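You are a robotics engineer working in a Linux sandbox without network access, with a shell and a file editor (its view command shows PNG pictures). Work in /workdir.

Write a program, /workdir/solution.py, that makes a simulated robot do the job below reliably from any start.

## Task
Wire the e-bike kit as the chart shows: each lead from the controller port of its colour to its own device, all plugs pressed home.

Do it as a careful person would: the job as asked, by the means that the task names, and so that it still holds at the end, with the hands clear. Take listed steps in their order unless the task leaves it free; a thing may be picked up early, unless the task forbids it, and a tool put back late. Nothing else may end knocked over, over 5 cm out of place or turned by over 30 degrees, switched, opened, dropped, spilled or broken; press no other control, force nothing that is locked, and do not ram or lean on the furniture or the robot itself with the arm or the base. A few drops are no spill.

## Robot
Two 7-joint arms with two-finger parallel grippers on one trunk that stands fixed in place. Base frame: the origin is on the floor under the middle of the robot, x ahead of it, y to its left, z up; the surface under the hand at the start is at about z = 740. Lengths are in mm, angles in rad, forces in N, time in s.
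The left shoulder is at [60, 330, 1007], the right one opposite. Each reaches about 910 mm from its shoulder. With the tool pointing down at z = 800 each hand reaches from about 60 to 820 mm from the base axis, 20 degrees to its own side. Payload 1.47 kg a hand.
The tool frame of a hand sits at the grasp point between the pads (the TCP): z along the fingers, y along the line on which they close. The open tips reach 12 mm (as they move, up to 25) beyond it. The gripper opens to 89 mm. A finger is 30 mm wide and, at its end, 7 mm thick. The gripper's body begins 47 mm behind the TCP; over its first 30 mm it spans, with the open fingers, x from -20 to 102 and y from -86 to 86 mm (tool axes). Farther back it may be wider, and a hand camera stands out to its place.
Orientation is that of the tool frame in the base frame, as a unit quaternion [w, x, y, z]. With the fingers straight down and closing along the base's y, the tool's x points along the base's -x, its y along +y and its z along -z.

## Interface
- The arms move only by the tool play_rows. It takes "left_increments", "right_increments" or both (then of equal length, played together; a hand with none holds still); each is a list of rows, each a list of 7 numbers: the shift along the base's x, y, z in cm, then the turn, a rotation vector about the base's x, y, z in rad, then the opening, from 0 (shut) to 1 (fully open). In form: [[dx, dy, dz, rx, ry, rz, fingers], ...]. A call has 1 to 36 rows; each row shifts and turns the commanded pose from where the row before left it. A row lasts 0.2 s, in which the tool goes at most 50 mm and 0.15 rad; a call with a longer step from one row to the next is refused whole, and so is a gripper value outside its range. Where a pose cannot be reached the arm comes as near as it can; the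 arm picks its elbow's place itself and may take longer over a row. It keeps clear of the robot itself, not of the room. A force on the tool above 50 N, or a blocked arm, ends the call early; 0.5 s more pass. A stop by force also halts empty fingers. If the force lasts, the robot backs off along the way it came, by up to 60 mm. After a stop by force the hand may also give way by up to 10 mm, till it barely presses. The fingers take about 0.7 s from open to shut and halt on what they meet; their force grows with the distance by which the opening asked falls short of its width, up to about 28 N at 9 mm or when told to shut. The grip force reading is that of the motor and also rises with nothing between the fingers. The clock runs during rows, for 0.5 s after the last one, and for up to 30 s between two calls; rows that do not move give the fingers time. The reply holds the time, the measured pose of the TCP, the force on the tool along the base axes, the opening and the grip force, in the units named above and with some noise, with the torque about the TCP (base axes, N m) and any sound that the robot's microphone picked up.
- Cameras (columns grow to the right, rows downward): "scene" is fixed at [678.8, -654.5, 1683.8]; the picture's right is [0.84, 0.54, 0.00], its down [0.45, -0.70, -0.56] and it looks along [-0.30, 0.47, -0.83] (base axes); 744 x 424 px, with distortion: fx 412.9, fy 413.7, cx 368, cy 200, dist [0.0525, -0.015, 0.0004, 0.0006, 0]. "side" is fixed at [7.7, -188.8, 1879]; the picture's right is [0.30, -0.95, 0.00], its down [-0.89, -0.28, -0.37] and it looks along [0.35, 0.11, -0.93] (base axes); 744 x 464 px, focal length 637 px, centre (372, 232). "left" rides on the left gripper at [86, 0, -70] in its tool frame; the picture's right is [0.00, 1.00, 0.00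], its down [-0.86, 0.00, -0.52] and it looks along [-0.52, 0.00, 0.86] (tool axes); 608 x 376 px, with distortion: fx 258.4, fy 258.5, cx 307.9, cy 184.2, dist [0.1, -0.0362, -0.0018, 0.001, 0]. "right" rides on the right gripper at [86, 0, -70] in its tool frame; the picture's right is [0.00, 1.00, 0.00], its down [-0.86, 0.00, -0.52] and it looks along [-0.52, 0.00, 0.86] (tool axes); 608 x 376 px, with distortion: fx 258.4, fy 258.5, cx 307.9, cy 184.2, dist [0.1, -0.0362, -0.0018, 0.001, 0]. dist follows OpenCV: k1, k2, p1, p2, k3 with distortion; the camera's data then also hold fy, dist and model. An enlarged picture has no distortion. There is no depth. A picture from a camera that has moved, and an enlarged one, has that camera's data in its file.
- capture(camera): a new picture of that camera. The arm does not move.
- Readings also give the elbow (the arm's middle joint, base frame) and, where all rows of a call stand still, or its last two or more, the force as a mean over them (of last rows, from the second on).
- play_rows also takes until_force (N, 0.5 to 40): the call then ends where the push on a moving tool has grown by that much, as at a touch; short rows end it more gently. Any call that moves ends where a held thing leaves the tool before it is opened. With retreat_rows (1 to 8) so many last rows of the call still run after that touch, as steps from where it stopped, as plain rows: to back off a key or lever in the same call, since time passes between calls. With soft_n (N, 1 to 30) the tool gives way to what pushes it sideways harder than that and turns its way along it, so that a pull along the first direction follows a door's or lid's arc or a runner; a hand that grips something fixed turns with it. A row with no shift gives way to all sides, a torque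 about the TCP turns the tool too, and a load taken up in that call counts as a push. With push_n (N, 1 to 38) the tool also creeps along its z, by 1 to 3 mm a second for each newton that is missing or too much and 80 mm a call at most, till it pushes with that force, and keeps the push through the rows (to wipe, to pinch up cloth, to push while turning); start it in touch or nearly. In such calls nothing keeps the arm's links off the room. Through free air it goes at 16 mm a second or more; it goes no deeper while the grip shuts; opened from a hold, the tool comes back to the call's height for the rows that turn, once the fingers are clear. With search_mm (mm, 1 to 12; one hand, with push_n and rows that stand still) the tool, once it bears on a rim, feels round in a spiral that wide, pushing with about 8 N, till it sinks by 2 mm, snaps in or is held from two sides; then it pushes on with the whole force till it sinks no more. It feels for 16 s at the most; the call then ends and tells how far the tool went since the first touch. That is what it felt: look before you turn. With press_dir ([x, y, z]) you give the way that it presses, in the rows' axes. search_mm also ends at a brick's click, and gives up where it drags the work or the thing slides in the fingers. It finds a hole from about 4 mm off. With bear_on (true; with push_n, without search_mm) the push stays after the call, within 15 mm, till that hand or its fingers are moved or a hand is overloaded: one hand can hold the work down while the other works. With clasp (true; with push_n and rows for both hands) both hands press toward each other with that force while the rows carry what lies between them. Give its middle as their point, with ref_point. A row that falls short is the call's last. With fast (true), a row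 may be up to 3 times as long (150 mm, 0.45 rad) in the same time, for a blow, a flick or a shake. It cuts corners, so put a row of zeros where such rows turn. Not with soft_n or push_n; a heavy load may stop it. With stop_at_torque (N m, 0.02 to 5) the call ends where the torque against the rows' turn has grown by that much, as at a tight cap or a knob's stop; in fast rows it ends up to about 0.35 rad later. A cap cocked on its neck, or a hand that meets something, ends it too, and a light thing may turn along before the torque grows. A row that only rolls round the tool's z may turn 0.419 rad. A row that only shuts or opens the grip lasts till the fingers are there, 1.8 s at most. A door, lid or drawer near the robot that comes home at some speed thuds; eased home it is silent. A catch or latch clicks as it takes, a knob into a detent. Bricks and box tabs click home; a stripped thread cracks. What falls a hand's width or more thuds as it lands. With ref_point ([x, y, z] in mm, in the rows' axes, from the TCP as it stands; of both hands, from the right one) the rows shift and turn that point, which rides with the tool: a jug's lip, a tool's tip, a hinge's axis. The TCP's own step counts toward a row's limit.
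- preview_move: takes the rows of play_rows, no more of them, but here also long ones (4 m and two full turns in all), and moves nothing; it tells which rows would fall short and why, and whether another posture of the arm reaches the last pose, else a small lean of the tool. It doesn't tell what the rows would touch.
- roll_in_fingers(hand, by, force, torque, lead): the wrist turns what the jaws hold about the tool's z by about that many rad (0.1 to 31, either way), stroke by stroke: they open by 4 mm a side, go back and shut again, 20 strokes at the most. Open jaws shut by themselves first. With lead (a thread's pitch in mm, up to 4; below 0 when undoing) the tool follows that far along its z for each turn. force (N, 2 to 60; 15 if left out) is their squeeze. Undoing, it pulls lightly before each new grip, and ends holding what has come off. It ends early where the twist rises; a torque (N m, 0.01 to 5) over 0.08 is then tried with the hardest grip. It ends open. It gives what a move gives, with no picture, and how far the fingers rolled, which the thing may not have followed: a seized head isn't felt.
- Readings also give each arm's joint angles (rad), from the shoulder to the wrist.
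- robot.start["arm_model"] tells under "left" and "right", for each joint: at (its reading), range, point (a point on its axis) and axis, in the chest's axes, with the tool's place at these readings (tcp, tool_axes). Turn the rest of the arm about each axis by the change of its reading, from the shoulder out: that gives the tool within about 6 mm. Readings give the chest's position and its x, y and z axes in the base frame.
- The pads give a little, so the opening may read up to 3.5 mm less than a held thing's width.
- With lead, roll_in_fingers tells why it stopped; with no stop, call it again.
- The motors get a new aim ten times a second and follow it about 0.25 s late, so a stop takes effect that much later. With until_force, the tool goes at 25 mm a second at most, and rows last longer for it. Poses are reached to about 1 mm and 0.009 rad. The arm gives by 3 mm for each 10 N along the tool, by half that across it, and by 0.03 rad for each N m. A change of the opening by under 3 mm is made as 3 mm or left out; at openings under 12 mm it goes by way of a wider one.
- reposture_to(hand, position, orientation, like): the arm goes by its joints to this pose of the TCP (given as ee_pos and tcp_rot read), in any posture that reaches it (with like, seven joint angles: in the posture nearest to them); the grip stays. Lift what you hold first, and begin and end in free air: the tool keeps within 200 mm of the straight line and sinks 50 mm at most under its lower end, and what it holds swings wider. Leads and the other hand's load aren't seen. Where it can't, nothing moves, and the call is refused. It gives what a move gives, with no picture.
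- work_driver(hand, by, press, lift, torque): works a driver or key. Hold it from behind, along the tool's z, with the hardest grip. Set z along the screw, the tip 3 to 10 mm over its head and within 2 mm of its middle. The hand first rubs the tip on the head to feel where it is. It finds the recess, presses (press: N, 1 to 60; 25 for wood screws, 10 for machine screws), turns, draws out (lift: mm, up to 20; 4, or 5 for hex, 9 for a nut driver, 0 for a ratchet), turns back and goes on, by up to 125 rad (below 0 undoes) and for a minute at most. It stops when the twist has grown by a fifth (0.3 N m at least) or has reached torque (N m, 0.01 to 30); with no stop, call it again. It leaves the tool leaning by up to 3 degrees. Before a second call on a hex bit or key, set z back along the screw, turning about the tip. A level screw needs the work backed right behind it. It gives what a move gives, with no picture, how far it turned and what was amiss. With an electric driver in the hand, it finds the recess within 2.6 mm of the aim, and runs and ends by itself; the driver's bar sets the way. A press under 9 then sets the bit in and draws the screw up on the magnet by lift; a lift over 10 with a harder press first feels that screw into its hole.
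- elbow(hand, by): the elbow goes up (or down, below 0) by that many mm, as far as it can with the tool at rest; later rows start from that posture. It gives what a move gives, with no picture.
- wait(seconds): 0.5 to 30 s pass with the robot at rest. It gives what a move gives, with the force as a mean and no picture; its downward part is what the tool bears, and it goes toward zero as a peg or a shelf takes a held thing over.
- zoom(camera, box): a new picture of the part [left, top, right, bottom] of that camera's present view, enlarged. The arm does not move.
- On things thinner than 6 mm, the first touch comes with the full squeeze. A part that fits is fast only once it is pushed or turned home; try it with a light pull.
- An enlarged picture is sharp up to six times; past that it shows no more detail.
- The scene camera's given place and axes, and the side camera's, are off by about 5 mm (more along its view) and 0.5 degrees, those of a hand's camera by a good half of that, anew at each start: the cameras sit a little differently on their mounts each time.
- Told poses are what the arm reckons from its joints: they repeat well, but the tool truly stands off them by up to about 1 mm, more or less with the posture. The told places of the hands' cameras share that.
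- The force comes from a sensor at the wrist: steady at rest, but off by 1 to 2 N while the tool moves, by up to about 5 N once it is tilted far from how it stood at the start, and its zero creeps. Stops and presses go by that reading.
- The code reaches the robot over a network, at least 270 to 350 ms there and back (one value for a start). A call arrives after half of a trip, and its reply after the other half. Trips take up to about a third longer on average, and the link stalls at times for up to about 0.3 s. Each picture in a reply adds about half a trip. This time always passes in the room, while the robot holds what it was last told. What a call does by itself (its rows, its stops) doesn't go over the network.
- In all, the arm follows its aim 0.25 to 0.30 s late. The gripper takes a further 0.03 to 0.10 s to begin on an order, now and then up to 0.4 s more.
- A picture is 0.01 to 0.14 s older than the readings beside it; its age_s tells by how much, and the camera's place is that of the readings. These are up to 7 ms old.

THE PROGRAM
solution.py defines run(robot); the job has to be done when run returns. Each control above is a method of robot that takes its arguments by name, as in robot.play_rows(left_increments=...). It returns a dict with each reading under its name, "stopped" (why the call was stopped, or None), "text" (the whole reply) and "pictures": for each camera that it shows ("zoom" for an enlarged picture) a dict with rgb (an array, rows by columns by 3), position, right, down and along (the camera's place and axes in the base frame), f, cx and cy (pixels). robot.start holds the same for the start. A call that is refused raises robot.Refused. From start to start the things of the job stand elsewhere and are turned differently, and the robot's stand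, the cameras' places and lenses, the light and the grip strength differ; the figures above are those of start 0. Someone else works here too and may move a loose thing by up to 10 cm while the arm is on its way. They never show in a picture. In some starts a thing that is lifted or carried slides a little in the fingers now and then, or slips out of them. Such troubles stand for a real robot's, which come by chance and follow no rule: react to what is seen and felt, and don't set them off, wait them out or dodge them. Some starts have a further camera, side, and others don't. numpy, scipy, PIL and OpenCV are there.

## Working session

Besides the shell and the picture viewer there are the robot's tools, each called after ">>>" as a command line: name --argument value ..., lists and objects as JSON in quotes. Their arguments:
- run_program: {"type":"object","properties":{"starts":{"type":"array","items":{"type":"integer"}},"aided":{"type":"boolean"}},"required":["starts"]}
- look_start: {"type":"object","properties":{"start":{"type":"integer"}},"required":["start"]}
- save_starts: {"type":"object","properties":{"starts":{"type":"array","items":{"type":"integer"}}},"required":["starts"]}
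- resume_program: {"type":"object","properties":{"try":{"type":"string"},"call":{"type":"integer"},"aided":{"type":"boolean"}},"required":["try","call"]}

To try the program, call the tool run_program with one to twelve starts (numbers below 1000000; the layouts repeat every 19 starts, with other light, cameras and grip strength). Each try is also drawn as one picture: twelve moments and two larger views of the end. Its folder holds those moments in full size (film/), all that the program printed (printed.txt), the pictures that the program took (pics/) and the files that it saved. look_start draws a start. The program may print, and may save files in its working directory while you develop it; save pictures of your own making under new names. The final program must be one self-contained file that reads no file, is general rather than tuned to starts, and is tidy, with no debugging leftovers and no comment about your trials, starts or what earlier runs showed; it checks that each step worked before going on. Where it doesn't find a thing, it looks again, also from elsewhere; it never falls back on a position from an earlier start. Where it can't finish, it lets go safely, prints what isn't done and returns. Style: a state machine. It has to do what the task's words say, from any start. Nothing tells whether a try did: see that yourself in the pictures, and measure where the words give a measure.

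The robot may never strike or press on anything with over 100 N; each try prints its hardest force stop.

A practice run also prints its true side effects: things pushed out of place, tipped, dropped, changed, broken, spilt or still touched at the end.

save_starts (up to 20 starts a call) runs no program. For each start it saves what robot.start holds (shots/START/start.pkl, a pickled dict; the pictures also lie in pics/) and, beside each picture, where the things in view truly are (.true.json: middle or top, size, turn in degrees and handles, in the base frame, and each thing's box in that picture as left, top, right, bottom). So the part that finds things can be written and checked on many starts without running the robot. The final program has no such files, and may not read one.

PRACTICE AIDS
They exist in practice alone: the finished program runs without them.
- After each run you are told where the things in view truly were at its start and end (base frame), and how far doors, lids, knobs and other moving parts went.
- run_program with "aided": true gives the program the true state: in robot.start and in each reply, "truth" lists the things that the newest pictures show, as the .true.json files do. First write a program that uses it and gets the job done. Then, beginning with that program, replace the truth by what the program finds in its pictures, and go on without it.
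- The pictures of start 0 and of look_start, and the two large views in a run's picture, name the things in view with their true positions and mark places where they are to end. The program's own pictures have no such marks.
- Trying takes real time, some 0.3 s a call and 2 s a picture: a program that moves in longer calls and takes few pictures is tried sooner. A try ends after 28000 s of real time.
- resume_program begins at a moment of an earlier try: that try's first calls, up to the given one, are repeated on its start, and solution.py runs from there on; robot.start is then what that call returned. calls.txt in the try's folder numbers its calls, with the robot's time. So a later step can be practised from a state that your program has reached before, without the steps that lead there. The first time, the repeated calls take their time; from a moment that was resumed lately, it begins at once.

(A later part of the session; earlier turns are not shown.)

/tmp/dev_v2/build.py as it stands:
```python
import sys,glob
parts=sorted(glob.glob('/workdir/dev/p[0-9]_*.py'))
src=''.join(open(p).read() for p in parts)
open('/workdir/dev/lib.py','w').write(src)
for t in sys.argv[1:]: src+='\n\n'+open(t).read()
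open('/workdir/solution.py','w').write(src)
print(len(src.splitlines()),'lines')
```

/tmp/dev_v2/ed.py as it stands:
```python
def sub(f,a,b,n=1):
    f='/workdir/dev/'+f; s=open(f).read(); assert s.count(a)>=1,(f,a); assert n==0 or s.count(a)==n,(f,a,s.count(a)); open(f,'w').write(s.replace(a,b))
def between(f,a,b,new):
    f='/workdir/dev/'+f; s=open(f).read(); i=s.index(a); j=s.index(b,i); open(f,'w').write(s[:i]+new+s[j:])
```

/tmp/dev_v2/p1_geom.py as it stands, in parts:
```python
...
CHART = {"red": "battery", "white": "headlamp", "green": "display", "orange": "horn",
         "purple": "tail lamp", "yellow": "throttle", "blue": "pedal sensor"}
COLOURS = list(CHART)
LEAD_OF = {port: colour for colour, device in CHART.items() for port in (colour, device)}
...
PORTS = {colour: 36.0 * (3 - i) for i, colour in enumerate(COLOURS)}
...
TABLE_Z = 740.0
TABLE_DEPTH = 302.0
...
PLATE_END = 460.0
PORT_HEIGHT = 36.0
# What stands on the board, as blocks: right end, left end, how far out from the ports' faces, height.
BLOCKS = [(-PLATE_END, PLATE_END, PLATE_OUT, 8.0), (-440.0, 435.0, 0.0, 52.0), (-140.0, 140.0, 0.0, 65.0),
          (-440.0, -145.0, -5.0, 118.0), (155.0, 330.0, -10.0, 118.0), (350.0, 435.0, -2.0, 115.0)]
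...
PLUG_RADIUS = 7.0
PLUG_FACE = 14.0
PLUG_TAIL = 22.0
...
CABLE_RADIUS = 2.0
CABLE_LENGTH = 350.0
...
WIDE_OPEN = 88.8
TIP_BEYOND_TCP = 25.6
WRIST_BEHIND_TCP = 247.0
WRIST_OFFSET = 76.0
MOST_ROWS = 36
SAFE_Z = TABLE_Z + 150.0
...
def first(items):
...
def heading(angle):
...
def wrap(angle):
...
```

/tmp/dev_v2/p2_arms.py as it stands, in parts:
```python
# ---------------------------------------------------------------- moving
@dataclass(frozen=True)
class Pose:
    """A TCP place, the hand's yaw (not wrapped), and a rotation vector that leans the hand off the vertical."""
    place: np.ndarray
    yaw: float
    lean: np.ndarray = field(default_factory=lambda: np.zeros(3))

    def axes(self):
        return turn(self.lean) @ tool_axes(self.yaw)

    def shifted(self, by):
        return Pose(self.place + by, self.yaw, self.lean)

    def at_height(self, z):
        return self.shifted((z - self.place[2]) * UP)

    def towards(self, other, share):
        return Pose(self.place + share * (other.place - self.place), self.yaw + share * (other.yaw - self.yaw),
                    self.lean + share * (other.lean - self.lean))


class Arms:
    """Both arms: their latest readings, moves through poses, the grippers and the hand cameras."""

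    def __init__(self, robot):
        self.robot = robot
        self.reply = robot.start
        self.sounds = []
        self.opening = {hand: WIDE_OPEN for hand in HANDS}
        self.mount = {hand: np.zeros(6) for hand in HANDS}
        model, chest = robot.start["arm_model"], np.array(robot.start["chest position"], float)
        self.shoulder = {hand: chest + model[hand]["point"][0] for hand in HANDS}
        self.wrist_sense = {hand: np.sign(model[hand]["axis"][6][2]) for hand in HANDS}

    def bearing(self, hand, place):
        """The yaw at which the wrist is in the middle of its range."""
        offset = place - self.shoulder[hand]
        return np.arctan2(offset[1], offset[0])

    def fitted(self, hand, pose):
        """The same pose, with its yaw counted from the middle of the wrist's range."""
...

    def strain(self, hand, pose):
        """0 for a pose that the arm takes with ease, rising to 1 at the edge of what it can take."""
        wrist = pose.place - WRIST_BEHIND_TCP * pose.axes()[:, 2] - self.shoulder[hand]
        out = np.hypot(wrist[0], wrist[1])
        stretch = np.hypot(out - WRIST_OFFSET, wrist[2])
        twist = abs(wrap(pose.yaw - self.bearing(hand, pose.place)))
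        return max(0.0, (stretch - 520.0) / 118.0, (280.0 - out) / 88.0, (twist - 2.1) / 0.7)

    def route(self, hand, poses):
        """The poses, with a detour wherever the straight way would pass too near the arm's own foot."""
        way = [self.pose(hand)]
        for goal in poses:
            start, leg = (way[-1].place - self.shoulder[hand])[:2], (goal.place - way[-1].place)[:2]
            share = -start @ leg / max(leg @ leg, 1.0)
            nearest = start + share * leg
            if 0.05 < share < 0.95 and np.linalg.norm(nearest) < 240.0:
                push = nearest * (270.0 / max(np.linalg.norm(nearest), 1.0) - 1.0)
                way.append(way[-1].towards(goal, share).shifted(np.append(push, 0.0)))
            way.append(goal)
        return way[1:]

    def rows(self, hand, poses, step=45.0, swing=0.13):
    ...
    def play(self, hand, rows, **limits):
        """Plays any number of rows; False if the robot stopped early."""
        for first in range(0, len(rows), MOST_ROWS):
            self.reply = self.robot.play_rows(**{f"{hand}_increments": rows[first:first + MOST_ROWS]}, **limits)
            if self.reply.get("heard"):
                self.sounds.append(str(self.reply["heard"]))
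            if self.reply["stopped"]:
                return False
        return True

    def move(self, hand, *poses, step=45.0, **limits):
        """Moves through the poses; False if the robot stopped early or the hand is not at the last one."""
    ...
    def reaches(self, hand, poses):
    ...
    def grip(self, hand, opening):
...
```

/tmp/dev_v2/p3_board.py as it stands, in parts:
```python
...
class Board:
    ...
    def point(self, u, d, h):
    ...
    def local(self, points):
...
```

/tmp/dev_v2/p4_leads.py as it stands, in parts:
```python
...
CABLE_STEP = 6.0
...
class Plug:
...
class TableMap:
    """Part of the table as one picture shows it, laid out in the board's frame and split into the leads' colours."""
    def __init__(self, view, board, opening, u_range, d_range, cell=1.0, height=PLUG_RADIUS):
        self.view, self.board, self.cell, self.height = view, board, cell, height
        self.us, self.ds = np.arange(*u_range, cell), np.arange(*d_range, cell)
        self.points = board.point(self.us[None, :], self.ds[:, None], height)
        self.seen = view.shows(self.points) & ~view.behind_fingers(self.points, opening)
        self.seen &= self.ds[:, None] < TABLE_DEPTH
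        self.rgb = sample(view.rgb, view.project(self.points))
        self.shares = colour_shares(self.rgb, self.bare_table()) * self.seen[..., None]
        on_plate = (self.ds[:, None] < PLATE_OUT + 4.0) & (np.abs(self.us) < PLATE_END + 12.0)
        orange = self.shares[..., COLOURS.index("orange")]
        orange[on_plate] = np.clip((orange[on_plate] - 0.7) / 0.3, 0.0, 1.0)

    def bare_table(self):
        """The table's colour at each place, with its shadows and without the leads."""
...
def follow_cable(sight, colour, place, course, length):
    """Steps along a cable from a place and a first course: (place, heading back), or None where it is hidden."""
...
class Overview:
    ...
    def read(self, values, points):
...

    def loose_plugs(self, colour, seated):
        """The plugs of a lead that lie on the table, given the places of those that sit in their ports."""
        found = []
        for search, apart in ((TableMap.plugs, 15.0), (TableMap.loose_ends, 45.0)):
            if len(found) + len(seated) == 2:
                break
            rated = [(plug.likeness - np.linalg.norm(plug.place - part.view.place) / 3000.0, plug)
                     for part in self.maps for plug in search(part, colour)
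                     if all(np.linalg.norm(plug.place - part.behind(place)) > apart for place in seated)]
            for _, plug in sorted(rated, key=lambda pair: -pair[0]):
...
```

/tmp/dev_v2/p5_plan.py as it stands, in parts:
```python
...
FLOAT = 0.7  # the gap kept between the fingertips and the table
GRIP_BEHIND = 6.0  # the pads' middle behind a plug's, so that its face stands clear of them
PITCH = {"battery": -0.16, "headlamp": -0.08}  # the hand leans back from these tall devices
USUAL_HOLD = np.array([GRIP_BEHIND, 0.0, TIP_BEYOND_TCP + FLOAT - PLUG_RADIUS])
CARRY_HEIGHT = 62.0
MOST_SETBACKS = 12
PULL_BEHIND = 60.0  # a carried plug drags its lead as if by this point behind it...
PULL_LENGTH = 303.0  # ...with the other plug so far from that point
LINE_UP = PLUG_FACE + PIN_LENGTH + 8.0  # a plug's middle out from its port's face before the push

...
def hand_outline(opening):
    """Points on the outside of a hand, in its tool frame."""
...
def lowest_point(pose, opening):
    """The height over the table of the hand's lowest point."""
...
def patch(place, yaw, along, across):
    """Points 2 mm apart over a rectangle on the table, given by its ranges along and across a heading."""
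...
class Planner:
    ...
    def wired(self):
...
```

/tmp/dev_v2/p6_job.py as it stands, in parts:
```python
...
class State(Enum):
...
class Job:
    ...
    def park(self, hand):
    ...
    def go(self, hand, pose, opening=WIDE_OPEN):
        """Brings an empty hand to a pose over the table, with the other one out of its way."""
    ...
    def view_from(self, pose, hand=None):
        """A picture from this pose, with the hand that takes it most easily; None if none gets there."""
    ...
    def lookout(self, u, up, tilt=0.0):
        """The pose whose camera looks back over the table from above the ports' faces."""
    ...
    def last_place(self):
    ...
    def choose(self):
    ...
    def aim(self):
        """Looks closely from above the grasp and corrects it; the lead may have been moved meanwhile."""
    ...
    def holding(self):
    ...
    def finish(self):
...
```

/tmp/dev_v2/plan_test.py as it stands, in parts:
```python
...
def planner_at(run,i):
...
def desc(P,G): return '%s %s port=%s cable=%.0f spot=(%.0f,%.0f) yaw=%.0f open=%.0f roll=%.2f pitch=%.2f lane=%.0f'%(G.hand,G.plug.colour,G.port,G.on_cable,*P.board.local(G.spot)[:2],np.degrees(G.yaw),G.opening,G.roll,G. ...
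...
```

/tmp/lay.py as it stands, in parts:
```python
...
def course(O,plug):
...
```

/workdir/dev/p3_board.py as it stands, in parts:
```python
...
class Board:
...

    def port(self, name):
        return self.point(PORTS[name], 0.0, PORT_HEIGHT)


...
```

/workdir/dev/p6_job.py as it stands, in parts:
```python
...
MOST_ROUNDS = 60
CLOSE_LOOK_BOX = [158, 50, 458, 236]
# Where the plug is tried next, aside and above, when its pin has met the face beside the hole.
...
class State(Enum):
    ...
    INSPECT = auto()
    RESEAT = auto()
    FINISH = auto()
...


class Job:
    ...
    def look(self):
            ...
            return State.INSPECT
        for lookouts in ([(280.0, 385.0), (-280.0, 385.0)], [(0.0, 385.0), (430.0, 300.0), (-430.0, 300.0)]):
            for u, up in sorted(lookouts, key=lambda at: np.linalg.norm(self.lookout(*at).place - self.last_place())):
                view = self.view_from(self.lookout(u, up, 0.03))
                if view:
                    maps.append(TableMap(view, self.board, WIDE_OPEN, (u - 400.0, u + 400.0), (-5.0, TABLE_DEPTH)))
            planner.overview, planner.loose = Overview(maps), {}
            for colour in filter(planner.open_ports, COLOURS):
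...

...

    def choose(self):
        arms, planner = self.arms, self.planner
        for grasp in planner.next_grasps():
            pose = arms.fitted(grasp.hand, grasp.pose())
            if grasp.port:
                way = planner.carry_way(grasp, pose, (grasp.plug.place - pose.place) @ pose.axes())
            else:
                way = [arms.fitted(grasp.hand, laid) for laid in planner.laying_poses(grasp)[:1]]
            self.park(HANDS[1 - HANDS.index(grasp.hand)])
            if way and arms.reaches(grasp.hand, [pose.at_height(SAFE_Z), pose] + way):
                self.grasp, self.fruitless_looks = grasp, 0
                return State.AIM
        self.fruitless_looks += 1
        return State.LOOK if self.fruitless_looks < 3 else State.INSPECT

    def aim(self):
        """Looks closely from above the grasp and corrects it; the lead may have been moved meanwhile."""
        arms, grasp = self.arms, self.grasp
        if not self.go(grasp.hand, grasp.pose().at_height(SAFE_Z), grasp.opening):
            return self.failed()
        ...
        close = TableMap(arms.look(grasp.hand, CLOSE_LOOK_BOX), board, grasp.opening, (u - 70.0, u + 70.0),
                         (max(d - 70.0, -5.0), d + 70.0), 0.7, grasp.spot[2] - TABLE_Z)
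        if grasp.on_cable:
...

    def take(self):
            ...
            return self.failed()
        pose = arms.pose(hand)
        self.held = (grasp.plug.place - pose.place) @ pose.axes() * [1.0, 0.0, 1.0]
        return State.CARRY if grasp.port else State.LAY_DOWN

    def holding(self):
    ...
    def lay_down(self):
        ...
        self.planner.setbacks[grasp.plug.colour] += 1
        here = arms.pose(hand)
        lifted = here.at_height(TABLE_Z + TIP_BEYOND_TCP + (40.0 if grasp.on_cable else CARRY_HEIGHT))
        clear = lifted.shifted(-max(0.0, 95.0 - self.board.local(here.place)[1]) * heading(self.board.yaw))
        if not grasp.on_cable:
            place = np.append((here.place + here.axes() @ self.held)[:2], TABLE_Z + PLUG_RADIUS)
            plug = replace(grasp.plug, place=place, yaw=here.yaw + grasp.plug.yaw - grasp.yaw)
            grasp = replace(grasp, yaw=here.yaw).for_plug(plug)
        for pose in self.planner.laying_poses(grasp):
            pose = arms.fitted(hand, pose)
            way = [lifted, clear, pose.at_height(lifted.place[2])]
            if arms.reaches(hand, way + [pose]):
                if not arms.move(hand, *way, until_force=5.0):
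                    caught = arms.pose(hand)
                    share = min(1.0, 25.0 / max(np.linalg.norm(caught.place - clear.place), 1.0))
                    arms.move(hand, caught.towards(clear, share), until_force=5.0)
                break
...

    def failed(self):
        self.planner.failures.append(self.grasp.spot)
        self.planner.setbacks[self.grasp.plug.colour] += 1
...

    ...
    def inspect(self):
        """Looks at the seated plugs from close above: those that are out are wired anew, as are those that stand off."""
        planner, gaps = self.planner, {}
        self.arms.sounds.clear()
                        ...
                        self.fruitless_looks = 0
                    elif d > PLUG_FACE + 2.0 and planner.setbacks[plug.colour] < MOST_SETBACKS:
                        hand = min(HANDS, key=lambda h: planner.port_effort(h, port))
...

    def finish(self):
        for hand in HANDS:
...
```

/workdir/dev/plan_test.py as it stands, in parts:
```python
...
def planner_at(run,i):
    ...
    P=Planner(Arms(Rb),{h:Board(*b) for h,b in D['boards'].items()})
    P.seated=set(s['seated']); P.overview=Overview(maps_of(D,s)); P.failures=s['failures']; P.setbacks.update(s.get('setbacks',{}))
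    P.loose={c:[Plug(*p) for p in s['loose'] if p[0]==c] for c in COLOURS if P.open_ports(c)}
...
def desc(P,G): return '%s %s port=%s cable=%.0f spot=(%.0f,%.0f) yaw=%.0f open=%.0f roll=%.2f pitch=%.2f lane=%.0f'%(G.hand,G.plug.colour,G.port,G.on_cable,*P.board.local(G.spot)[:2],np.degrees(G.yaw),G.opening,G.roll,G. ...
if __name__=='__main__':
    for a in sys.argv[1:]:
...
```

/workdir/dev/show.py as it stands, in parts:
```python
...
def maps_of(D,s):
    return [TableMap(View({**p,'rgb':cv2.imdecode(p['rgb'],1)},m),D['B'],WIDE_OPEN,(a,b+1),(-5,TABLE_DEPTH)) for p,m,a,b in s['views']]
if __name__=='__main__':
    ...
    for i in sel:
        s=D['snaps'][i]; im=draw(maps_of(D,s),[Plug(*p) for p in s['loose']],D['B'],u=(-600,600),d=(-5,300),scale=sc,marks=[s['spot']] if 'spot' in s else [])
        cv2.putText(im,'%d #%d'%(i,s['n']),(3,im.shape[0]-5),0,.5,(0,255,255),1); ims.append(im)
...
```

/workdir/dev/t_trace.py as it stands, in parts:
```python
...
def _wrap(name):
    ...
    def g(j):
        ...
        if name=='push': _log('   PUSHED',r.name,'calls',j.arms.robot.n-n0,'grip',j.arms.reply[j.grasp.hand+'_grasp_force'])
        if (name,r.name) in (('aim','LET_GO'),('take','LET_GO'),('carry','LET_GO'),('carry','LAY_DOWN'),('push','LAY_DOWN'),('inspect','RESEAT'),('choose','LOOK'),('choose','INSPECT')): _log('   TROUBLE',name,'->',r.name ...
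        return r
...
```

```bash
cd /workdir/dev && python3 - <<'E'
from ed import *
# ---- arms: shared strain
sub('p2_arms.py','''class Arms:
''','''def arm_strain(out, up, twist):
    """0 for a wrist so far out and up from the shoulder and so twisted that the arm is at ease; 1 at its limit."""
    stretch = np.hypot(out - WRIST_OFFSET, up)
    return np.maximum(np.maximum((stretch - 520.0) / 118.0, (280.0 - out) / 88.0), np.maximum(abs(twist) - 2.1, 0.0) / 0.7)


class Arms:
''')
between('p2_arms.py','    def strain(self, hand, pose):','    def route(','''    def strain(self, hand, pose):
        wrist = pose.place - WRIST_BEHIND_TCP * pose.axes()[:, 2] - self.shoulder[hand]
        return arm_strain(np.hypot(wrist[0], wrist[1]), wrist[2], wrap(pose.yaw - self.bearing(hand, pose.place)))

''')
sub('p2_arms.py','''        for first in range(0, len(rows), MOST_ROWS):
            self.reply = self.robot.play_rows(**{f"{hand}_increments": rows[first:first + MOST_ROWS]}, **limits)''','''        for begin in range(0, len(rows), MOST_ROWS):
            self.reply = self.robot.play_rows(**{f"{hand}_increments": rows[begin:begin + MOST_ROWS]}, **limits)''')
# ---- board
sub('p3_board.py','''    def port(self, name):
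''','''    def flat(self, points):
        """Places as complex numbers: towards the ports' faces, and to the left."""
        u, d, _ = self.local(points)
        return 1j * u - d

    def port(self, name):
''')
# ---- leads: map beyond the board's ends, layering
sub('p4_leads.py','''        self.seen &= self.ds[:, None] < TABLE_DEPTH
''','''        kit_hides = KIT_END + 0.45 * np.maximum(KIT_END - np.sign(self.us) * board.local(view.place)[0], 0.0)
        self.seen &= (self.ds[:, None] < TABLE_DEPTH) & ((self.ds[:, None] >= -5.0) | (np.abs(self.us) > kit_hides))
''')
sub('p4_leads.py','''        orange[on_plate] = np.clip((orange[on_plate] - 0.7) / 0.3, 0.0, 1.0)
''','''        orange[on_plate] = np.clip((orange[on_plate] - 0.7) / 0.3, 0.0, 1.0)
        self.shares[(self.ds[:, None] < 3.0) & (np.abs(self.us) < 150.0) & (height < PORT_HEIGHT)] = 0.0
''')
sub('p1_geom.py','''PORT_HEIGHT = 36.0
''','''KIT_END = 440.0
PORT_HEIGHT = 36.0
''')
sub('p4_leads.py','''    def loose_plugs(self, colour, seated):''','''    def course(self, plug):
        """Points 1 mm apart along the half of the lead that begins with this plug."""
        tail = plug.place - PLUG_TAIL * heading(plug.yaw)
        trail = filter(None, follow_cable(self, plug.colour, tail, plug.yaw + np.pi, CABLE_LENGTH / 2))
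        places = [plug.place + PLUG_FACE * heading(plug.yaw), tail] + [place for place, _ in trail]
        return np.concatenate([np.linspace(a, b, round(np.linalg.norm(b - a))) for a, b in zip(places, places[1:])])

    def layering(self, loose):
        """For pairs of leads, from 0 to 1, how plainly the first lies under the second where they cross."""
        courses = {colour: np.concatenate([self.course(plug) for plug in plugs]) for colour, plugs in loose.items() if plugs}
        under = {}
        for lower, upper in permutations(courses, 2):
            crossing = courses[lower][np.linalg.norm(courses[lower][:, None] - courses[upper], axis=-1).min(1) < 2.0]
            if len(crossing):
                under[lower, upper] = np.clip(3.0 * np.mean(self.own(upper, crossing) - self.own(lower, crossing)), 0.0, 1.0)
        return under

    def loose_plugs(self, colour, seated):''')
E
python3 - <<'E'
s=open('/workdir/dev/p5_plan.py').read()
head=s[:s.index('@dataclass(frozen=True)\nclass Grasp')]
head=head.replace('''PULL_BEHIND = 60.0  # a carried plug drags its lead as if by this point behind it...
PULL_LENGTH = 303.0  # ...with the other plug so far from that point
''','''LEAD_SPAN = 363.0  # from plug to plug when a lead is dragged
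PULL_BEHIND = 60.0  # a held plug drags its lead as if by this point behind it
STIFF_LENGTH = 60.0  # a plug that is so near to the fingers moves and turns with them
LANES = (100.0, 140.0, 180.0, 220.0)  # how far out from the ports a plug may be carried
SHIFT_COST = 3.0
''')
body='''@dataclass(frozen=True)
class Grasp:
    """A way to take a lead: by its plug, or by its cable so far from the plug."""
    hand: str
    plug: Plug
    on_cable: float
    spot: np.ndarray
    yaw: float
    opening: float
    roll: float = 0.0
    pitch: float = 0.0
    port: str = None  # where the plug goes; None if it is only to be laid elsewhere
    lane: float = 85.0
    after: tuple = ()  # the leads that are to be wired before this one
    out_of: str = None  # the port that the plug sits in now

    def pose(self):
        """The hand just off the table, with the spot between its pads."""
        lean = self.roll * heading(self.yaw) + self.pitch * heading(self.yaw + np.pi / 2)
        pose = Pose(self.spot, self.yaw, lean)
        corner = 10.0 * np.sign(self.pitch) if self.on_cable else 0.0
        bite = np.array([corner, 0.0, TIP_BEYOND_TCP - (self.spot[2] - TABLE_Z) + FLOAT])
        pose = pose.shifted(-pose.axes() @ bite)
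        down = pose.axes()[:, 2]
        return pose.shifted(down * (FLOAT - lowest_point(pose, self.opening)) / down[2])

    def for_plug(self, plug):
        """The same grasp by the plug, where that is now seen."""
        yaw = plug.yaw if np.cos(self.yaw - plug.yaw) > 0.0 else plug.yaw + np.pi
        return replace(self, plug=plug, spot=plug.place - GRIP_BEHIND * heading(plug.yaw), yaw=yaw)


def buried(colours, u, d):
    """From 0 to 1, how far places on the table lie within the loop that one of these leads forms when wired."""
    worst = 0.0
    for colour in colours:
        ends = np.array([PORTS[colour], PORTS[CHART[colour]]])
        half = np.ptp(ends) / 2
        bulge = np.sqrt(2 * (CABLE_LENGTH / np.pi) ** 2 - half ** 2) + PLUG_FACE + PLUG_TAIL + 8.0
        aside, out = abs(u - ends.mean()) / half, np.maximum(d, 1.0) / bulge
        size = (aside ** 2.5 + out ** 2.5) ** 0.4
        outside = (size - 1.0) * size ** 1.5 / np.hypot(aside ** 1.5 / half, out ** 1.5 / bulge)
        worst = np.maximum(worst, np.minimum(1.0, (40.0 - outside) / 20.0))
    return worst


@dataclass(frozen=True)
class End:
    """One end of a lead in many forecasts at once: flat places and yaws in the board's frame, and the cost of
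    whatever hinders taking it as long as it stays where it is."""
    place: np.ndarray
    yaw: np.ndarray
    snag: np.ndarray = 0.0


class Forecast:
    """Roughly what moves of one lead cost, together with all that is left to do on it after them."""
    CELL = 4.0
    US, DS = np.arange(-720.0, 720.0, CELL), np.arange(-100.0, 360.0, CELL)

    def __init__(self, planner, colour, earlier):
        self.board, self.ports = planner.board, planner.open_ports(colour)
        self.seated = {colour, CHART[colour]}.difference(self.ports)
        self.shoulders = {hand: self.board.flat(planner.arms.shoulder[hand]) for hand in HANDS}
        self.port_effort = {(hand, port): planner.port_effort(hand, port) for hand in HANDS for port in self.ports}
        u, d = np.meshgrid(self.US, self.DS)
        others = np.float32(planner.overview.others(colour, self.board.point(u, d, PLUG_RADIUS)) > 0.4)
        self.crowd = cv2.GaussianBlur(others, (0, 0), 10.0 / self.CELL)
        off_kit = np.hypot(np.maximum(abs(u) - KIT_END, 0.0), np.maximum(d, 0.0))
        site = np.maximum((90.0 - off_kit) / 10.0, 0.0) + np.maximum(np.maximum(d - 240.0, abs(u) - 620.0) / 12.0, 0.0)
        site += 6.0 * buried(earlier, u, d) + 6.0 * cv2.GaussianBlur(others, (0, 0), 16.0 / self.CELL)
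        for weight, place in [(4.0, plug.place) for plug in planner.other_plugs(colour)] + planner.failures:
            site += weight * np.exp(-abs(1j * u - d - self.board.flat(place)) ** 2 / 30.0 ** 2)
        self.site = np.float32(site)

    def end(self, plug, snag=0.0):
        return End(np.atleast_1d(self.board.flat(plug.place)), np.atleast_1d(plug.yaw - self.board.yaw), snag)

    def at(self, costs, places):
        cells = [(-places.real - self.DS[0]) / self.CELL, (places.imag - self.US[0]) / self.CELL]
        return ndimage.map_coordinates(costs, cells, order=0, mode="nearest")

    def hand_yaw(self, hand, place, yaw):
        middle = np.angle(place - self.shoulders[hand])
        return middle + wrap(yaw - middle)

    def strain(self, hand, place, hand_yaw):
        offset = place - self.shoulders[hand]
        return arm_strain(abs(offset), 130.0, hand_yaw - np.angle(offset))

    def taking(self, hand, end):
        strain = self.strain(hand, end.place, self.hand_yaw(hand, end.place, end.yaw))
        return 0.5 * strain + 12.0 * np.maximum(strain - 0.75, 0.0) + self.at(self.site, end.place) + end.snag

    def drag(self, corners, end, leash):
        """An end that trails on a leash behind a point going by these corners: where it is left, how far the leash
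        swings round, and the cost of its running into other leads and of the cable being pushed together."""
        place, span = end.place, corners[0] - end.place
        nearest = roomy = np.minimum(abs(span), 0.8 * leash)
        swing = swept = 0.0
        for (a, b), share in product(zip(corners, corners[1:]), np.linspace(0.0, 1.0, 15)[1:]):
            last, span = span, a + share * (b - a) - place + 1e-6
            slide = np.maximum(abs(span) - leash, 0.0)
            place, swing = place + slide * span / abs(span), swing + np.angle(span * np.conj(last))
            swept, nearest = swept + slide * self.at(self.crowd, place), np.minimum(nearest, abs(span))
        moved = np.minimum(abs(place - end.place) / 60.0, 1.0)
        trailed = End(place, end.yaw + moved * wrap(np.angle(-span) - end.yaw), end.snag * (1.0 - moved))
        return trailed, swing, np.minimum(0.15 * swept, 3.0) + (roomy - nearest) / 20.0

    def kink(self, hand, end, seated, port):
        """The cost of a lead's second plug turning the wrong way round on its way to its port."""
        outward = np.angle(end.place - 1j * PORTS[seated]) % (2 * np.pi)
        unwound = outward + wrap(end.yaw - outward) - 2 * np.pi * (PORTS[port] < PORTS[seated])
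        return 7.0 * (abs(unwound - self.hand_yaw(hand, end.place, end.yaw)) > 1.0)

    def second(self, end, seated, port):
        """The cost of wiring a lead's second plug, which may be shifted first."""
        costs = [(self.taking(hand, end) + self.port_effort[hand, port], self.kink(hand, end, seated, port)) for hand in HANDS]
        return np.min([np.minimum(cost, 4.0 + 0.5 * cost) + kink for cost, kink in costs], axis=0)

    def carrying(self, end, other, port):
        """By hand and lane, the cost of bringing a held end to a port and of wiring the other end after it."""
        if other is None:
            return {(hand, Grasp.lane): self.port_effort[hand, port] + self.kink(hand, end, *self.seated, port) for hand in HANDS}
        costs, pull = {}, end.place - PULL_BEHIND * np.exp(1j * end.yaw)
        for lane in LANES:
            corners = [pull] + [1j * PORTS[port] - out - PULL_BEHIND for out in (lane, LINE_UP)]
            trailed, swing, cost = self.drag(corners, other, LEAD_SPAN - PULL_BEHIND)
            cost = cost + abs(lane - 140.0) / 200.0 + self.second(trailed, port, *set(self.ports) - {port})
            for hand in HANDS:
                bend = wrap(end.yaw - np.angle(pull - other.place)) - self.hand_yaw(hand, end.place, end.yaw) - swing
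                costs[hand, lane] = cost + self.port_effort[hand, port] + 5.0 * np.maximum(abs(bend) - 2.0, 0.0)
        return costs

    def wiring(self, one, other):
        """The cost of all that is left to do on a lead with these loose ends; other is None if that one is seated."""
        if other is None:
            return self.second(one, *self.seated, *self.ports)
        costs = []
        for end, trailing in ((one, other), (other, one)):
            taking = {hand: self.taking(hand, end) for hand in HANDS}
            costs += [taking[hand] + cost for port in self.ports for (hand, _), cost in self.carrying(end, trailing, port).items()]
        return np.min(np.broadcast_arrays(*costs), axis=0)

    def layings(self, grasp, end, other):
        """The grasp moved to the places where it had best lay the lead down, each with its cost."""
        spot, leash, stiff = self.board.flat(grasp.spot), LEAD_SPAN - grasp.on_cable, grasp.on_cable < STIFF_LENGTH
        aside, out, bend = (grid.ravel() for grid in np.meshgrid(np.arange(-240.0, 241.0, 30.0), np.arange(90.0, 266.0, 25.0),
                                                                 (0.0, 0.5, -0.5) if stiff else 0.0))
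        goal = 1j * (spot.imag + aside) - out
        far = other or End(1j * PORTS[min(self.seated)] - PLUG_FACE - PULL_BEHIND, 0.0)
        trailed, swing, cost = self.drag([spot, goal], far, leash if other else leash - PULL_BEHIND)
        if other is None:
            cost = np.where(abs(trailed.place - far.place) > 1.0, np.inf, 0.3 * cost)
        if stiff:
            turned = swing + bend - wrap(end.yaw - np.angle(spot - far.place))
            laid = End(goal + (end.place - spot) * np.exp(1j * turned), end.yaw + turned)
        else:
            turned = bend
            laid, _, dragging = self.drag([spot, goal], end, abs(end.place - spot))
            cost = cost + dragging
        cable = goal + np.linspace(0.0, 1.0, 30)[:, None] * (trailed.place - goal)
        cost = cost + abs(goal - spot) / 200.0 + 0.3 * abs(turned) + abs(bend) + 10.0 * self.at(self.crowd, cable).mean(0)
        cost += 0.4 * self.at(self.site, laid.place) + 4.0 * (abs(laid.place - end.place) + 80.0 * abs(turned) < 45.0)
        strain = self.strain(grasp.hand, goal, self.hand_yaw(grasp.hand, spot, grasp.yaw - self.board.yaw) + turned)
        cost += np.where(strain < 0.9, 0.5 * strain, np.inf) + self.wiring(laid, other and trailed)
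        spots = self.board.point(goal.imag, out, grasp.spot[2] - TABLE_Z)
        return [(cost[i], replace(grasp, spot=spots[i], yaw=grasp.yaw + turned[i])) for i in np.argsort(cost)[:8] if cost[i] < np.inf]


class Planner:
    """Chooses what to take next, how to take it and where to bring it."""

    def __init__(self, arms, boards):
        self.arms, self.boards, self.board = arms, boards, boards["right"]
        self.seated = set()
        self.loose = {}
        self.overview = None
        self.failures = []
        self.setbacks = dict.fromkeys(COLOURS, 0)

    def open_ports(self, colour):
        return [port for port in (colour, CHART[colour]) if port not in self.seated]

    def other_plugs(self, colour):
        return [plug for plugs in self.loose.values() for plug in plugs if plug.colour != colour]

    def partner(self, plug):
        """The lead's other plug, guessed if it is not seen; None once that is seated."""
        if len(self.open_ports(plug.colour)) < 2:
            return None
        if len(self.loose[plug.colour]) < 2:
            return Plug(plug.colour, plug.place - LEAD_SPAN * heading(plug.yaw), plug.yaw + np.pi, 0.0, covered=True)
        return max(self.loose[plug.colour], key=lambda other: np.linalg.norm(other.place - plug.place))

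    def forecast(self, colour, after=()):
        return Forecast(self, colour, [lead for lead in COLOURS if lead in after or not self.open_ports(lead)])

    def ends(self, forecast, plug):
        """This plug and the lead's other one as the forecast takes them; None for one that is seated."""
        def snag(loose):
            return 0.0 if any(self.ways_to_port(loose, port) for port in forecast.ports) else 4.0

        return [loose and forecast.end(loose, snag(loose)) for loose in (plug, self.partner(plug))]

    def clearance(self, pose, opening):
        """How far the hand stays off the kit and its seated plugs."""
        blocks = BLOCKS + [(PORTS[port] - PLUG_RADIUS, PORTS[port] + PLUG_RADIUS, 40.0, PORT_HEIGHT + PLUG_RADIUS)
                           for port in self.seated]
        right, left, out, top = np.array(blocks).T[..., None]
        u, d, h = self.board.local(pose.place + hand_outline(opening) @ pose.axes().T)
        return np.maximum(np.maximum(right - u, u - left), np.maximum(d - out, h - top)).min()

    def effort(self, grasp):
        """What a grasp costs for the arm and by the kit's nearness; infinite if it is not possible."""
        pose = grasp.pose()
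        strain = max(self.arms.strain(grasp.hand, p) for p in (pose, pose.at_height(SAFE_Z)))
        if strain > 1.0:
            return np.inf
        clearance = self.clearance(pose, grasp.opening)
        if clearance < 3.0:
            return np.inf
        return 0.5 * strain + 2.0 / clearance + 3.0 * abs(grasp.roll) + abs(grasp.pitch) + 6.0 / grasp.opening

    def clutter(self, grasp):
        """What a grasp costs by the other leads under or between the fingers and by failures at the same spot."""
        wide = grasp.opening / 2 + 7.0

        def area(length, width):
            under = patch(grasp.spot, grasp.yaw, (-length, length + 0.1), (-width, width + 0.1))
            return 4.0 * np.sum(self.overview.others(grasp.plug.colour, under) > 0.4)

        cost = area(18.0, wide + 2.0) / (40.0 if grasp.on_cable else 200.0)
        if grasp.on_cable and area(16.0, grasp.opening / 2) > 12.0:
            cost += 8.0
        for other in filter(None, self.other_plugs(grasp.plug.colour) + [self.partner(grasp.plug)]):
            body = other.place + np.linspace(-10.0, 12.0, 6)[:, None] * heading(other.yaw) - grasp.spot
            beyond = np.abs(body @ np.transpose([heading(grasp.yaw), heading(grasp.yaw + np.pi / 2)])) - [14.0, wide]
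            gap = np.linalg.norm(np.maximum(beyond, 0.0), axis=1).min()
            cost += np.interp(gap, [3.0, 5.0, 9.0], [12.0, 2.0, 0.0])
        return cost + sum(weight for weight, spot in self.failures if np.linalg.norm((grasp.spot - spot)[:2]) < 15.0)

    def seat_pose(self, hand, port, held, out, aside=0.0, above=0.0):
        """The hand's pose with the plug that it holds at held (tool frame) in line with a port, so far out from it."""
        board = self.boards[hand]
        target = board.point(PORTS[port] + aside, out, PORT_HEIGHT + above)
        left = heading(board.yaw + np.pi / 2)
        outward = np.sign((board.port(port) - self.arms.shoulder[hand]) @ left)
        for roll in np.arange(0.0, 0.31, 0.05):
            pose = Pose(target, board.yaw, outward * roll * heading(board.yaw) + PITCH.get(port, 0.0) * left)
            home = pose.shifted(board.port(port) - target - pose.axes() @ held)
            if self.arms.strain(hand, home) < 0.9:
                break
        return pose.shifted(-pose.axes() @ held)

    def port_effort(self, hand, port):
        pose = self.seat_pose(hand, port, USUAL_HOLD, PLUG_FACE)
        strain = self.arms.strain(hand, pose)
        return np.inf if strain > 1.0 else 0.5 * strain + 6.0 * abs(pose.lean @ heading(pose.yaw))

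    def plug_grasps(self, plug, pitch, port=None, backwards=False):
        blank = Grasp("", plug, 0.0, plug.place, plug.yaw + np.pi * backwards, 0.0, pitch=pitch, port=port)
        shapes = [(26.0, 0.0), (21.0, 0.0), (21.0, 0.08), (21.0, -0.08), (20.0, 0.15), (20.0, -0.15)]
        return [replace(blank.for_plug(plug), hand=hand, opening=opening, roll=roll)
                for hand in HANDS for opening, roll in shapes if not plug.covered]

    def cable_grasps(self, plug):
        tail = plug.place - PLUG_TAIL * heading(plug.yaw)
        trail = follow_cable(self.overview, plug.colour, tail, plug.yaw + np.pi, 240.0)
        grasps = []
        for i in range(2, len(trail) - 2):
            if None not in trail[i - 2:i + 3]:
                chord = trail[i - 2][0] - trail[i + 2][0]
                spot = np.append(trail[i][0][:2], TABLE_Z + CABLE_RADIUS)
                for hand, flip, skew, pitch in product(HANDS, (0.0, np.pi), (0.0, 0.35, -0.35), (0.0, 0.3, -0.3)):
                    grasp = Grasp(hand, plug, PLUG_TAIL + (i + 1) * CABLE_STEP, spot,
                                  np.arctan2(chord[1], chord[0]) + flip + skew, 20.0, pitch=pitch)
                    grasps.append((0.5 + 2.0 * abs(skew) + 2.0 * abs(pitch) + grasp.on_cable / 60.0, grasp))
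        return grasps

    def ways_to_port(self, plug, port):
        """Grasps that can bring this plug straight into a port, with their costs."""
        hands = [hand for hand in HANDS if self.port_effort(hand, port) < np.inf]
        ways = [(self.effort(grasp), grasp) for grasp in self.plug_grasps(plug, PITCH.get(port, 0.0), port) if grasp.hand in hands]
        ways = [(cost, self.clutter(grasp), grasp) for cost, grasp in ways if cost < np.inf]
        return [(cost + clutter, grasp) for cost, clutter, grasp in ways if clutter < 3.5]

    def ways_to_wire(self, forecast, plug):
        ways, ends = [], self.ends(forecast, plug)
        for port in forecast.ports:
            onward = forecast.carrying(*ends, port)
            for own, grasp in self.ways_to_port(plug, port):
                cost, lane = min((cost[0], lane) for (hand, lane), cost in onward.items() if hand == grasp.hand)
                ways.append((own + cost, replace(grasp, lane=lane)))
        return ways

    def ways_to_shift(self, forecast, plug, after=()):
        """For each hand and each part of the lead, the best grasp that serves to lay it elsewhere, with its cost."""
        ways = [(0.3 * back + 2.0 * abs(pitch), grasp) for back, pitch in product((False, True), (0.0, 0.15, -0.15))
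                for grasp in self.plug_grasps(plug, pitch, None, back)]
        best = {}
        for cost, grasp in sorted(ways + self.cable_grasps(plug), key=first):
            kind = grasp.hand, -grasp.on_cable // STIFF_LENGTH, not grasp.on_cable and np.cos(grasp.yaw - plug.yaw) > 0.0
            to_beat = best.get(kind, [np.inf])[0]
            for part in (self.effort, self.clutter):
                cost = cost + part(grasp) if cost < to_beat else np.inf
            if cost < to_beat:
                best[kind] = cost, replace(grasp, after=after)
        ends = self.ends(forecast, plug)
        return [(SHIFT_COST + cost + rest, grasp) for cost, grasp in best.values()
                for rest, _ in forecast.layings(grasp, *ends)[:1]]

    def way_out_of(self, port, again):
        """The grasp by which a seated plug is drawn out, to be pushed in again or else laid down."""
        hand = min(HANDS, key=lambda h: self.port_effort(h, port))
        plug = Plug(LEAD_OF[port], self.board.point(PORTS[port], PLUG_FACE, PORT_HEIGHT), self.board.yaw, 1.0)
        return Grasp(hand, plug, 0.0, plug.place, plug.yaw, 22.0, pitch=PITCH.get(port, 0.0), port=port if again else None, out_of=port)

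    def ways_on(self, colour):
        """All ways to get on with a lead, the best first."""
        forecast, plugs = self.forecast(colour), self.loose[colour]
        ways = sorted((way for plug in plugs for way in self.ways_to_wire(forecast, plug)), key=first)[:6]
        if not ways or ways[0][0] > SHIFT_COST + 2.0:
            ways += [(cost + self.setbacks[colour] / 2, grasp) for plug in plugs for cost, grasp in self.ways_to_shift(forecast, plug)]
        ways += [(22.0 - self.setbacks[colour], self.way_out_of(port, again=False)) for port in forecast.seated]
        return sorted(ways, key=first)

    def ways_to_clear(self, order):
        """Shifts that pay because the first lead of an order would bury a plug of a later one, the best first."""
        ways = []
        for rank, colour in enumerate(order):
            plugs, after = self.loose[colour], tuple(order[:rank])
            if rank and self.setbacks[colour] < 3 and any(buried(order[:1], *self.board.local(p.place)[:2]) > 0.5 for p in plugs):
                forecast = self.forecast(colour, after)
                staying = forecast.wiring(*self.ends(forecast, plugs[0]))[0]
                ways += [(cost - staying, grasp) for plug in plugs for cost, grasp in self.ways_to_shift(forecast, plug, after)]
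        return sorted((way for way in ways if way[0] < SHIFT_COST), key=first)

    def orders(self):
        """For each lead the best order of work that begins with it, the best of them first.  An order is good when
        it takes leads from the top and buries few loose ones; a lead that is begun is finished before the next."""
        leads = list(self.loose)
        ranks = np.array(list(permutations(range(len(leads)))))
        cost = np.zeros(len(ranks))
        for (lower, upper), plainly in self.overview.layering(self.loose).items():
            cost += 0.8 * plainly * (ranks[:, leads.index(lower)] < ranks[:, leads.index(upper)])
        for i, colour in enumerate(leads):
            ends = [plug.place for plug in self.loose[colour]]
            between = np.linspace(ends[0], ends[-1], 7)[1:-1] if ends else []
            for weight, place in [(1.0, end) for end in ends] + [(0.2, place) for place in between]:
                under = [buried([lead], *self.board.local(place)[:2]) for lead in leads]
                cost += weight * ((ranks < ranks[:, [i]]) * under).max(1)
            begun, missing = len(self.open_ports(colour)) == 1, len(ends) < len(self.open_ports(colour))
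            cost += (ranks[:, i] == 0) * (1.0 * missing - 6.0 * begun + 7.0 * (self.setbacks[colour] // 6))
        best = {}
        for rank in ranks[np.argsort(cost)]:
            order = [leads[i] for i in np.argsort(rank)]
            best.setdefault(tuple(order[:1]), order)
        return [order for order in best.values() if order and self.setbacks[order[0]] < MOST_SETBACKS]

    def next_grasps(self):
        """Grasps worth trying, the best first; those that promise little come only after every lead's better ones."""
        poor = []
        for order in self.orders():
            ways = self.ways_on(order[0])
            good = [way for way in ways if way[0] < 18.0]
            poor += ways[len(good):]
            if good:
                yield from (grasp for _, grasp in self.ways_to_clear(order) + good)
        yield from (grasp for _, grasp in sorted(poor, key=first))

    def carry_way(self, grasp, pose, held):
        """From the table up, clear of the kit, along the front of it and down before the port."""
        way = [self.seat_pose(grasp.hand, grasp.port, held, out, above=CARRY_HEIGHT - PORT_HEIGHT)
               for out in (grasp.lane, LINE_UP)]
        return self.lift_way(pose, CARRY_HEIGHT - PLUG_RADIUS) + way + [self.seat_pose(grasp.hand, grasp.port, held, LINE_UP)]

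    def lift_way(self, pose, height):
        """Straight up till the fingertips are so high, then out from the kit."""
        lifted = pose.at_height(TABLE_Z + TIP_BEYOND_TCP + height)
        return [lifted, lifted.shifted(-max(0.0, 95.0 - self.board.local(pose.place)[1]) * heading(self.board.yaw))]

    def laying_poses(self, grasp):
        """Hand poses at the table that would leave the lead fit to be wired, the best first."""
        forecast = self.forecast(grasp.plug.colour, grasp.after)
        layings = [laying for _, laying in forecast.layings(grasp, *self.ends(forecast, grasp.plug))]
        return [self.arms.fitted(grasp.hand, laying.pose()) for laying in layings if self.effort(laying) < np.inf]
'''
open('/workdir/dev/p5_plan.py','w').write(head+body)
E
cd /workdir/dev && python3 - <<'E'
from ed import *
sub('p5_plan.py','MOST_SETBACKS = 12','MOST_SETBACKS = 18')
sub('p6_job.py','''        for lookouts in ([(280.0, 385.0), (-280.0, 385.0)], [(0.0, 385.0), (430.0, 300.0), (-430.0, 300.0)]):
            for u, up in sorted(lookouts, key=lambda at: np.linalg.norm(self.lookout(*at).place - self.last_place())):
                view = self.view_from(self.lookout(u, up, 0.03))
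                if view:
                    maps.append(TableMap(view, self.board, WIDE_OPEN, (u - 400.0, u + 400.0), (-5.0, TABLE_DEPTH)))
''','''        for lookouts in LOOKOUTS:
            for u, *stance in sorted(lookouts, key=lambda at: np.linalg.norm(self.lookout(*at).place - self.last_place())):
                view = self.view_from(self.lookout(u, *stance))
                if view:
                    maps.append(TableMap(view, self.board, WIDE_OPEN, (u - 400.0, u + 400.0), (-80.0, TABLE_DEPTH)))
''')
sub('p6_job.py','''CLOSE_LOOK_BOX =''','''# The usual places of a camera for looking over the table, and further ones: along the board, height, tilt.
LOOKOUTS = [[(280.0, 385.0, 0.03), (-280.0, 385.0, 0.03)], [(0.0, 385.0, 0.03), (440.0, 300.0, 0.2), (-440.0, 300.0, 0.2)]]
CLOSE_LOOK_BOX =''')
between('p6_job.py','    def choose(self):','    def aim(self):','''    def choose(self):
        arms, planner = self.arms, self.planner
        for grasp in planner.next_grasps():
            if grasp.out_of:
                self.grasp, self.fruitless_looks = grasp, 0
                return State.DRAW_OUT
            pose = arms.fitted(grasp.hand, grasp.pose())
            if grasp.port:
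                way = planner.carry_way(grasp, pose, (grasp.plug.place - pose.place) @ pose.axes())
            else:
                way = planner.laying_poses(grasp)[:1]
            self.park(HANDS[1 - HANDS.index(grasp.hand)])
            if way and arms.reaches(grasp.hand, [pose.at_height(SAFE_Z), pose] + way):
                self.grasp, self.fruitless_looks = grasp, 0
                return State.AIM
        self.fruitless_looks += 1
        return State.LOOK if self.fruitless_looks < 3 else State.INSPECT

''')
sub('p6_job.py','(max(d - 70.0, -5.0), d + 70.0)','(d - 70.0, d + 70.0)')
sub('p6_job.py','''        return State.CARRY if grasp.port else State.LAY_DOWN
''','''        firm = self.held[2] < TIP_BEYOND_TCP - 1.0
        return State.CARRY if grasp.port and firm else State.LAY_DOWN
''')
between('p6_job.py','        here = arms.pose(hand)\n        lifted =','        pose = arms.pose(hand)\n        down =','''        here = arms.pose(hand)
        lifted, clear = self.planner.lift_way(here, 40.0 if grasp.on_cable else CARRY_HEIGHT)
        if not grasp.on_cable:
            place = np.append((here.place + here.axes() @ self.held)[:2], TABLE_Z + PLUG_RADIUS)
            plug = replace(grasp.plug, place=place, yaw=here.yaw + grasp.plug.yaw - grasp.yaw)
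            grasp = replace(grasp, yaw=here.yaw).for_plug(plug)
        for pose in self.planner.laying_poses(grasp):
            way = [lifted, clear, pose.at_height(lifted.place[2])]
            if arms.reaches(hand, way + [pose]):
                if not arms.move(hand, *way, until_force=5.0):
                    caught = arms.pose(hand)
                    share = min(1.0, 25.0 / max(np.linalg.norm(caught.place - clear.place), 1.0))
                    arms.move(hand, caught.towards(clear, share), until_force=5.0)
                break
''')
sub('p6_job.py','self.planner.failures.append(self.grasp.spot)','self.planner.failures.append((2.0, self.grasp.spot))')
sub('p6_job.py','    RESEAT = auto()','    DRAW_OUT = auto()')
between('p6_job.py','                    elif d > PLUG_FACE + 2.0 and','    def finish(self):','''                    elif d > PLUG_FACE + 2.5 and planner.setbacks[plug.colour] < MOST_SETBACKS:
                        standing_off.append(port)
        if standing_off:
            self.grasp = planner.way_out_of(standing_off[0], again=True)
            return State.DRAW_OUT
        return State.FINISH if len(planner.seated) == len(PORTS) or self.fruitless_looks >= 3 else State.LOOK

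    def draw_out(self):
        """Draws a plug out of its port: one that is not quite home, or one whose lead is stuck at its other end."""
        arms, planner, grasp, hand = self.arms, self.planner, self.grasp, self.grasp.hand
        planner.setbacks[grasp.plug.colour] += 3
        self.held = USUAL_HOLD
        pose = planner.seat_pose(hand, grasp.out_of, self.held, PLUG_FACE + 1.0)
        if not (self.go(hand, pose.at_height(SAFE_Z), grasp.opening) and arms.move(hand, pose, until_force=6.0)):
            return State.LET_GO
        arms.grip(hand, 0.0)
        if not self.holding():
            return State.LET_GO
        planner.seated.remove(grasp.out_of)
        planner.loose.setdefault(grasp.plug.colour, []).append(grasp.plug)
        arms.move(hand, planner.seat_pose(hand, grasp.out_of, self.held, LINE_UP), step=3.0)
        arms.sounds.clear()
        return State.PUSH if grasp.port else State.LAY_DOWN

''')
sub('p6_job.py','planner, gaps = self.planner, {}','planner, standing_off = self.planner, []')
sub('t_trace.py',"('inspect','RESEAT')","('inspect','DRAW_OUT'),('choose','DRAW_OUT'),('draw_out','LET_GO')")
sub('show.py',"(a,b+1),(-5,TABLE_DEPTH))","(a,b+1),(-80,TABLE_DEPTH))")
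sub('show.py',"d=(-5,300)","d=(-35,300)")
s=open('plan_test.py').read()
s=s.replace("P.failures=s['failures']","P.failures=[f if isinstance(f,tuple) else (2.,f) for f in s['failures']]")
s=s[:s.index("if __name__")]+'''def relook(P):
    for c in P.loose:
        P.loose[c]=P.overview.loose_plugs(c,[P.board.point(PORTS[p],PLUG_FACE,PORT_HEIGHT) for p in {c,CHART[c]}&P.seated])
if __name__=='__main__':
    for a in sys.argv[1:]:
        run,i=a.split(':'); P=planner_at(run,int(i)); relook(P); t=time.time()
        O=P.orders(); G=next(P.next_grasps(),None); dt=time.time()-t
        if G is None: print(a,'NONE'); continue
        lay=[(*[int(v) for v in P.board.local(p.place)[:2]],int(np.degrees(p.yaw))) for p in P.laying_poses(G)[:1]] if not G.port and not G.out_of else G.out_of or ''
        W=P.ways_on(G.plug.colour)
        print(a,''.join(c[0] for c in O[0]),desc(P,G).replace('roll=0.00 ','').replace('pitch=0.00 ','').replace('cable=0 ',''),lay,'%.1f'%W[0][0],'%.1fs'%dt)
'''
open('plan_test.py','w').write(s)
E
cd /workdir && python3 dev/build.py dev/t_trace.py && python3 dev/plan_test.py $(for s in 3 4 5 6 7 8 10 11 12 14 15 16; do echo 018_start$s:0; done) 018_start6:10 018_start7:6 018_start7:7 018_start12:4 018_start12:17 018_start8:1
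```

```text
1497 lines
018_start3:0 wgoyrbp left yellow port=None spot=(82,75) yaw=-74 open=26 lane=85 [(22, 190, -93)] 0.8 1.7s
018_start4:0 ywrgbop right orange port=None spot=(-127,74) yaw=83 open=26 lane=85 [(23, 214, 102)] 1.2 1.8s
018_start5:0 wgorbyp right white port=white spot=(34,127) yaw=-108 open=21 lane=220  3.2 1.1s
018_start6:0 wgboyrp left yellow port=None spot=(138,136) yaw=-107 open=26 lane=85 [(17, 115, -97)] 3.2 1.7s
018_start7:0 wgopryb left red port=None spot=(516,71) yaw=76 open=26 lane=85 [(575, 240, 98)] 2.1 2.1s
018_start8:0 ywprgbo right green port=None spot=(-111,55) yaw=87 open=21 roll=-0.08 lane=85 [(8, 91, 91)] 1.2 1.6s
018_start10:0 wgboyrp left yellow port=None spot=(188,124) yaw=-111 open=26 lane=85 [(37, 140, -75)] 5.9 1.8s
018_start11:0 rwgbopy left red port=red spot=(166,189) yaw=-102 open=26 lane=180  0.8 1.0s
018_start12:0 wgboyrp left white port=white spot=(113,64) yaw=-86 open=21 roll=0.08 lane=140  1.0 0.9s
018_start14:0 wgobrpy left white port=white spot=(57,128) yaw=-104 open=26 lane=220  0.7 1.1s
018_start15:0 wgobpyr left yellow port=None spot=(78,78) yaw=-101 open=26 lane=85 [(168, 239, -99)] 2.3 2.5s
018_start16:0 wgoybpr left white port=None cable=160 spot=(297,67) yaw=117 open=20 lane=85 [(117, 265, 116)] 11.3 1.1s
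018_start6:10 yrp left yellow port=None spot=(78,216) yaw=-115 open=26 lane=85 [(78, 240, -89)] 8.8 1.1s
018_start7:6 gopyb left green port=display spot=(-66,52) yaw=89 open=21 roll=-0.08 lane=220  4.4 0.6s
018_start7:7 gopyb right yellow port=throttle spot=(35,146) yaw=-98 open=26 lane=140  2.0 0.5s
018_start12:4 gboyp left green port=display spot=(-47,76) yaw=98 open=26 lane=220  5.3 1.4s
018_start12:17 pgy right purple port=None spot=(-316,220) yaw=-107 open=26 lane=85 [(-556, 215, -97)] 4.9 0.8s
018_start8:1 ywgpbro right green port=None spot=(-111,55) yaw=87 open=21 roll=-0.08 lane=85 [(-51, 91, 91)] 1.2 2.3s
```

```bash
cd /workdir/dev && python3 - <<'E'
from ed import *
sub('p5_plan.py','(22.0 - self.setbacks[colour], self.way_out_of','(max(17.0 - self.setbacks[colour], 12.0), self.way_out_of')
sub('p5_plan.py','if way[0] < SHIFT_COST), key=first)','if way[0] < 1.0), key=first)')
E
cd /workdir && python3 dev/build.py dev/t_trace.py && python3 dev/plan_test.py $(for s in 3 4 6 7 8 10 15; do echo 018_start$s:0; done) 018_start7:7
```

```text
1497 lines
018_start3:0 wgoyrbp left yellow port=None spot=(82,75) yaw=-74 open=26 lane=85 [(22, 190, -93)] 0.8 1.7s
018_start4:0 ywrgbop right orange port=None spot=(-127,74) yaw=83 open=26 lane=85 [(23, 214, 102)] 1.2 1.7s
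018_start6:0 wgboyrp left yellow port=None spot=(138,136) yaw=-107 open=26 lane=85 [(17, 115, -97)] 3.2 1.7s
018_start7:0 wgopryb left red port=None spot=(516,71) yaw=76 open=26 lane=85 [(575, 240, 98)] 2.1 2.0s
018_start8:0 ywprgbo right green port=None spot=(-111,55) yaw=87 open=21 roll=-0.08 lane=85 [(8, 91, 91)] 1.2 1.5s
018_start10:0 wgboyrp left yellow port=None spot=(188,124) yaw=-111 open=26 lane=85 [(37, 140, -75)] 5.9 1.7s
018_start15:0 wgobpyr left yellow port=None spot=(78,78) yaw=-101 open=26 lane=85 [(168, 239, -99)] 2.3 2.3s
018_start7:7 gopyb left green port=None spot=(36,14) yaw=0 open=22 lane=85 green 17.0 0.4s
```

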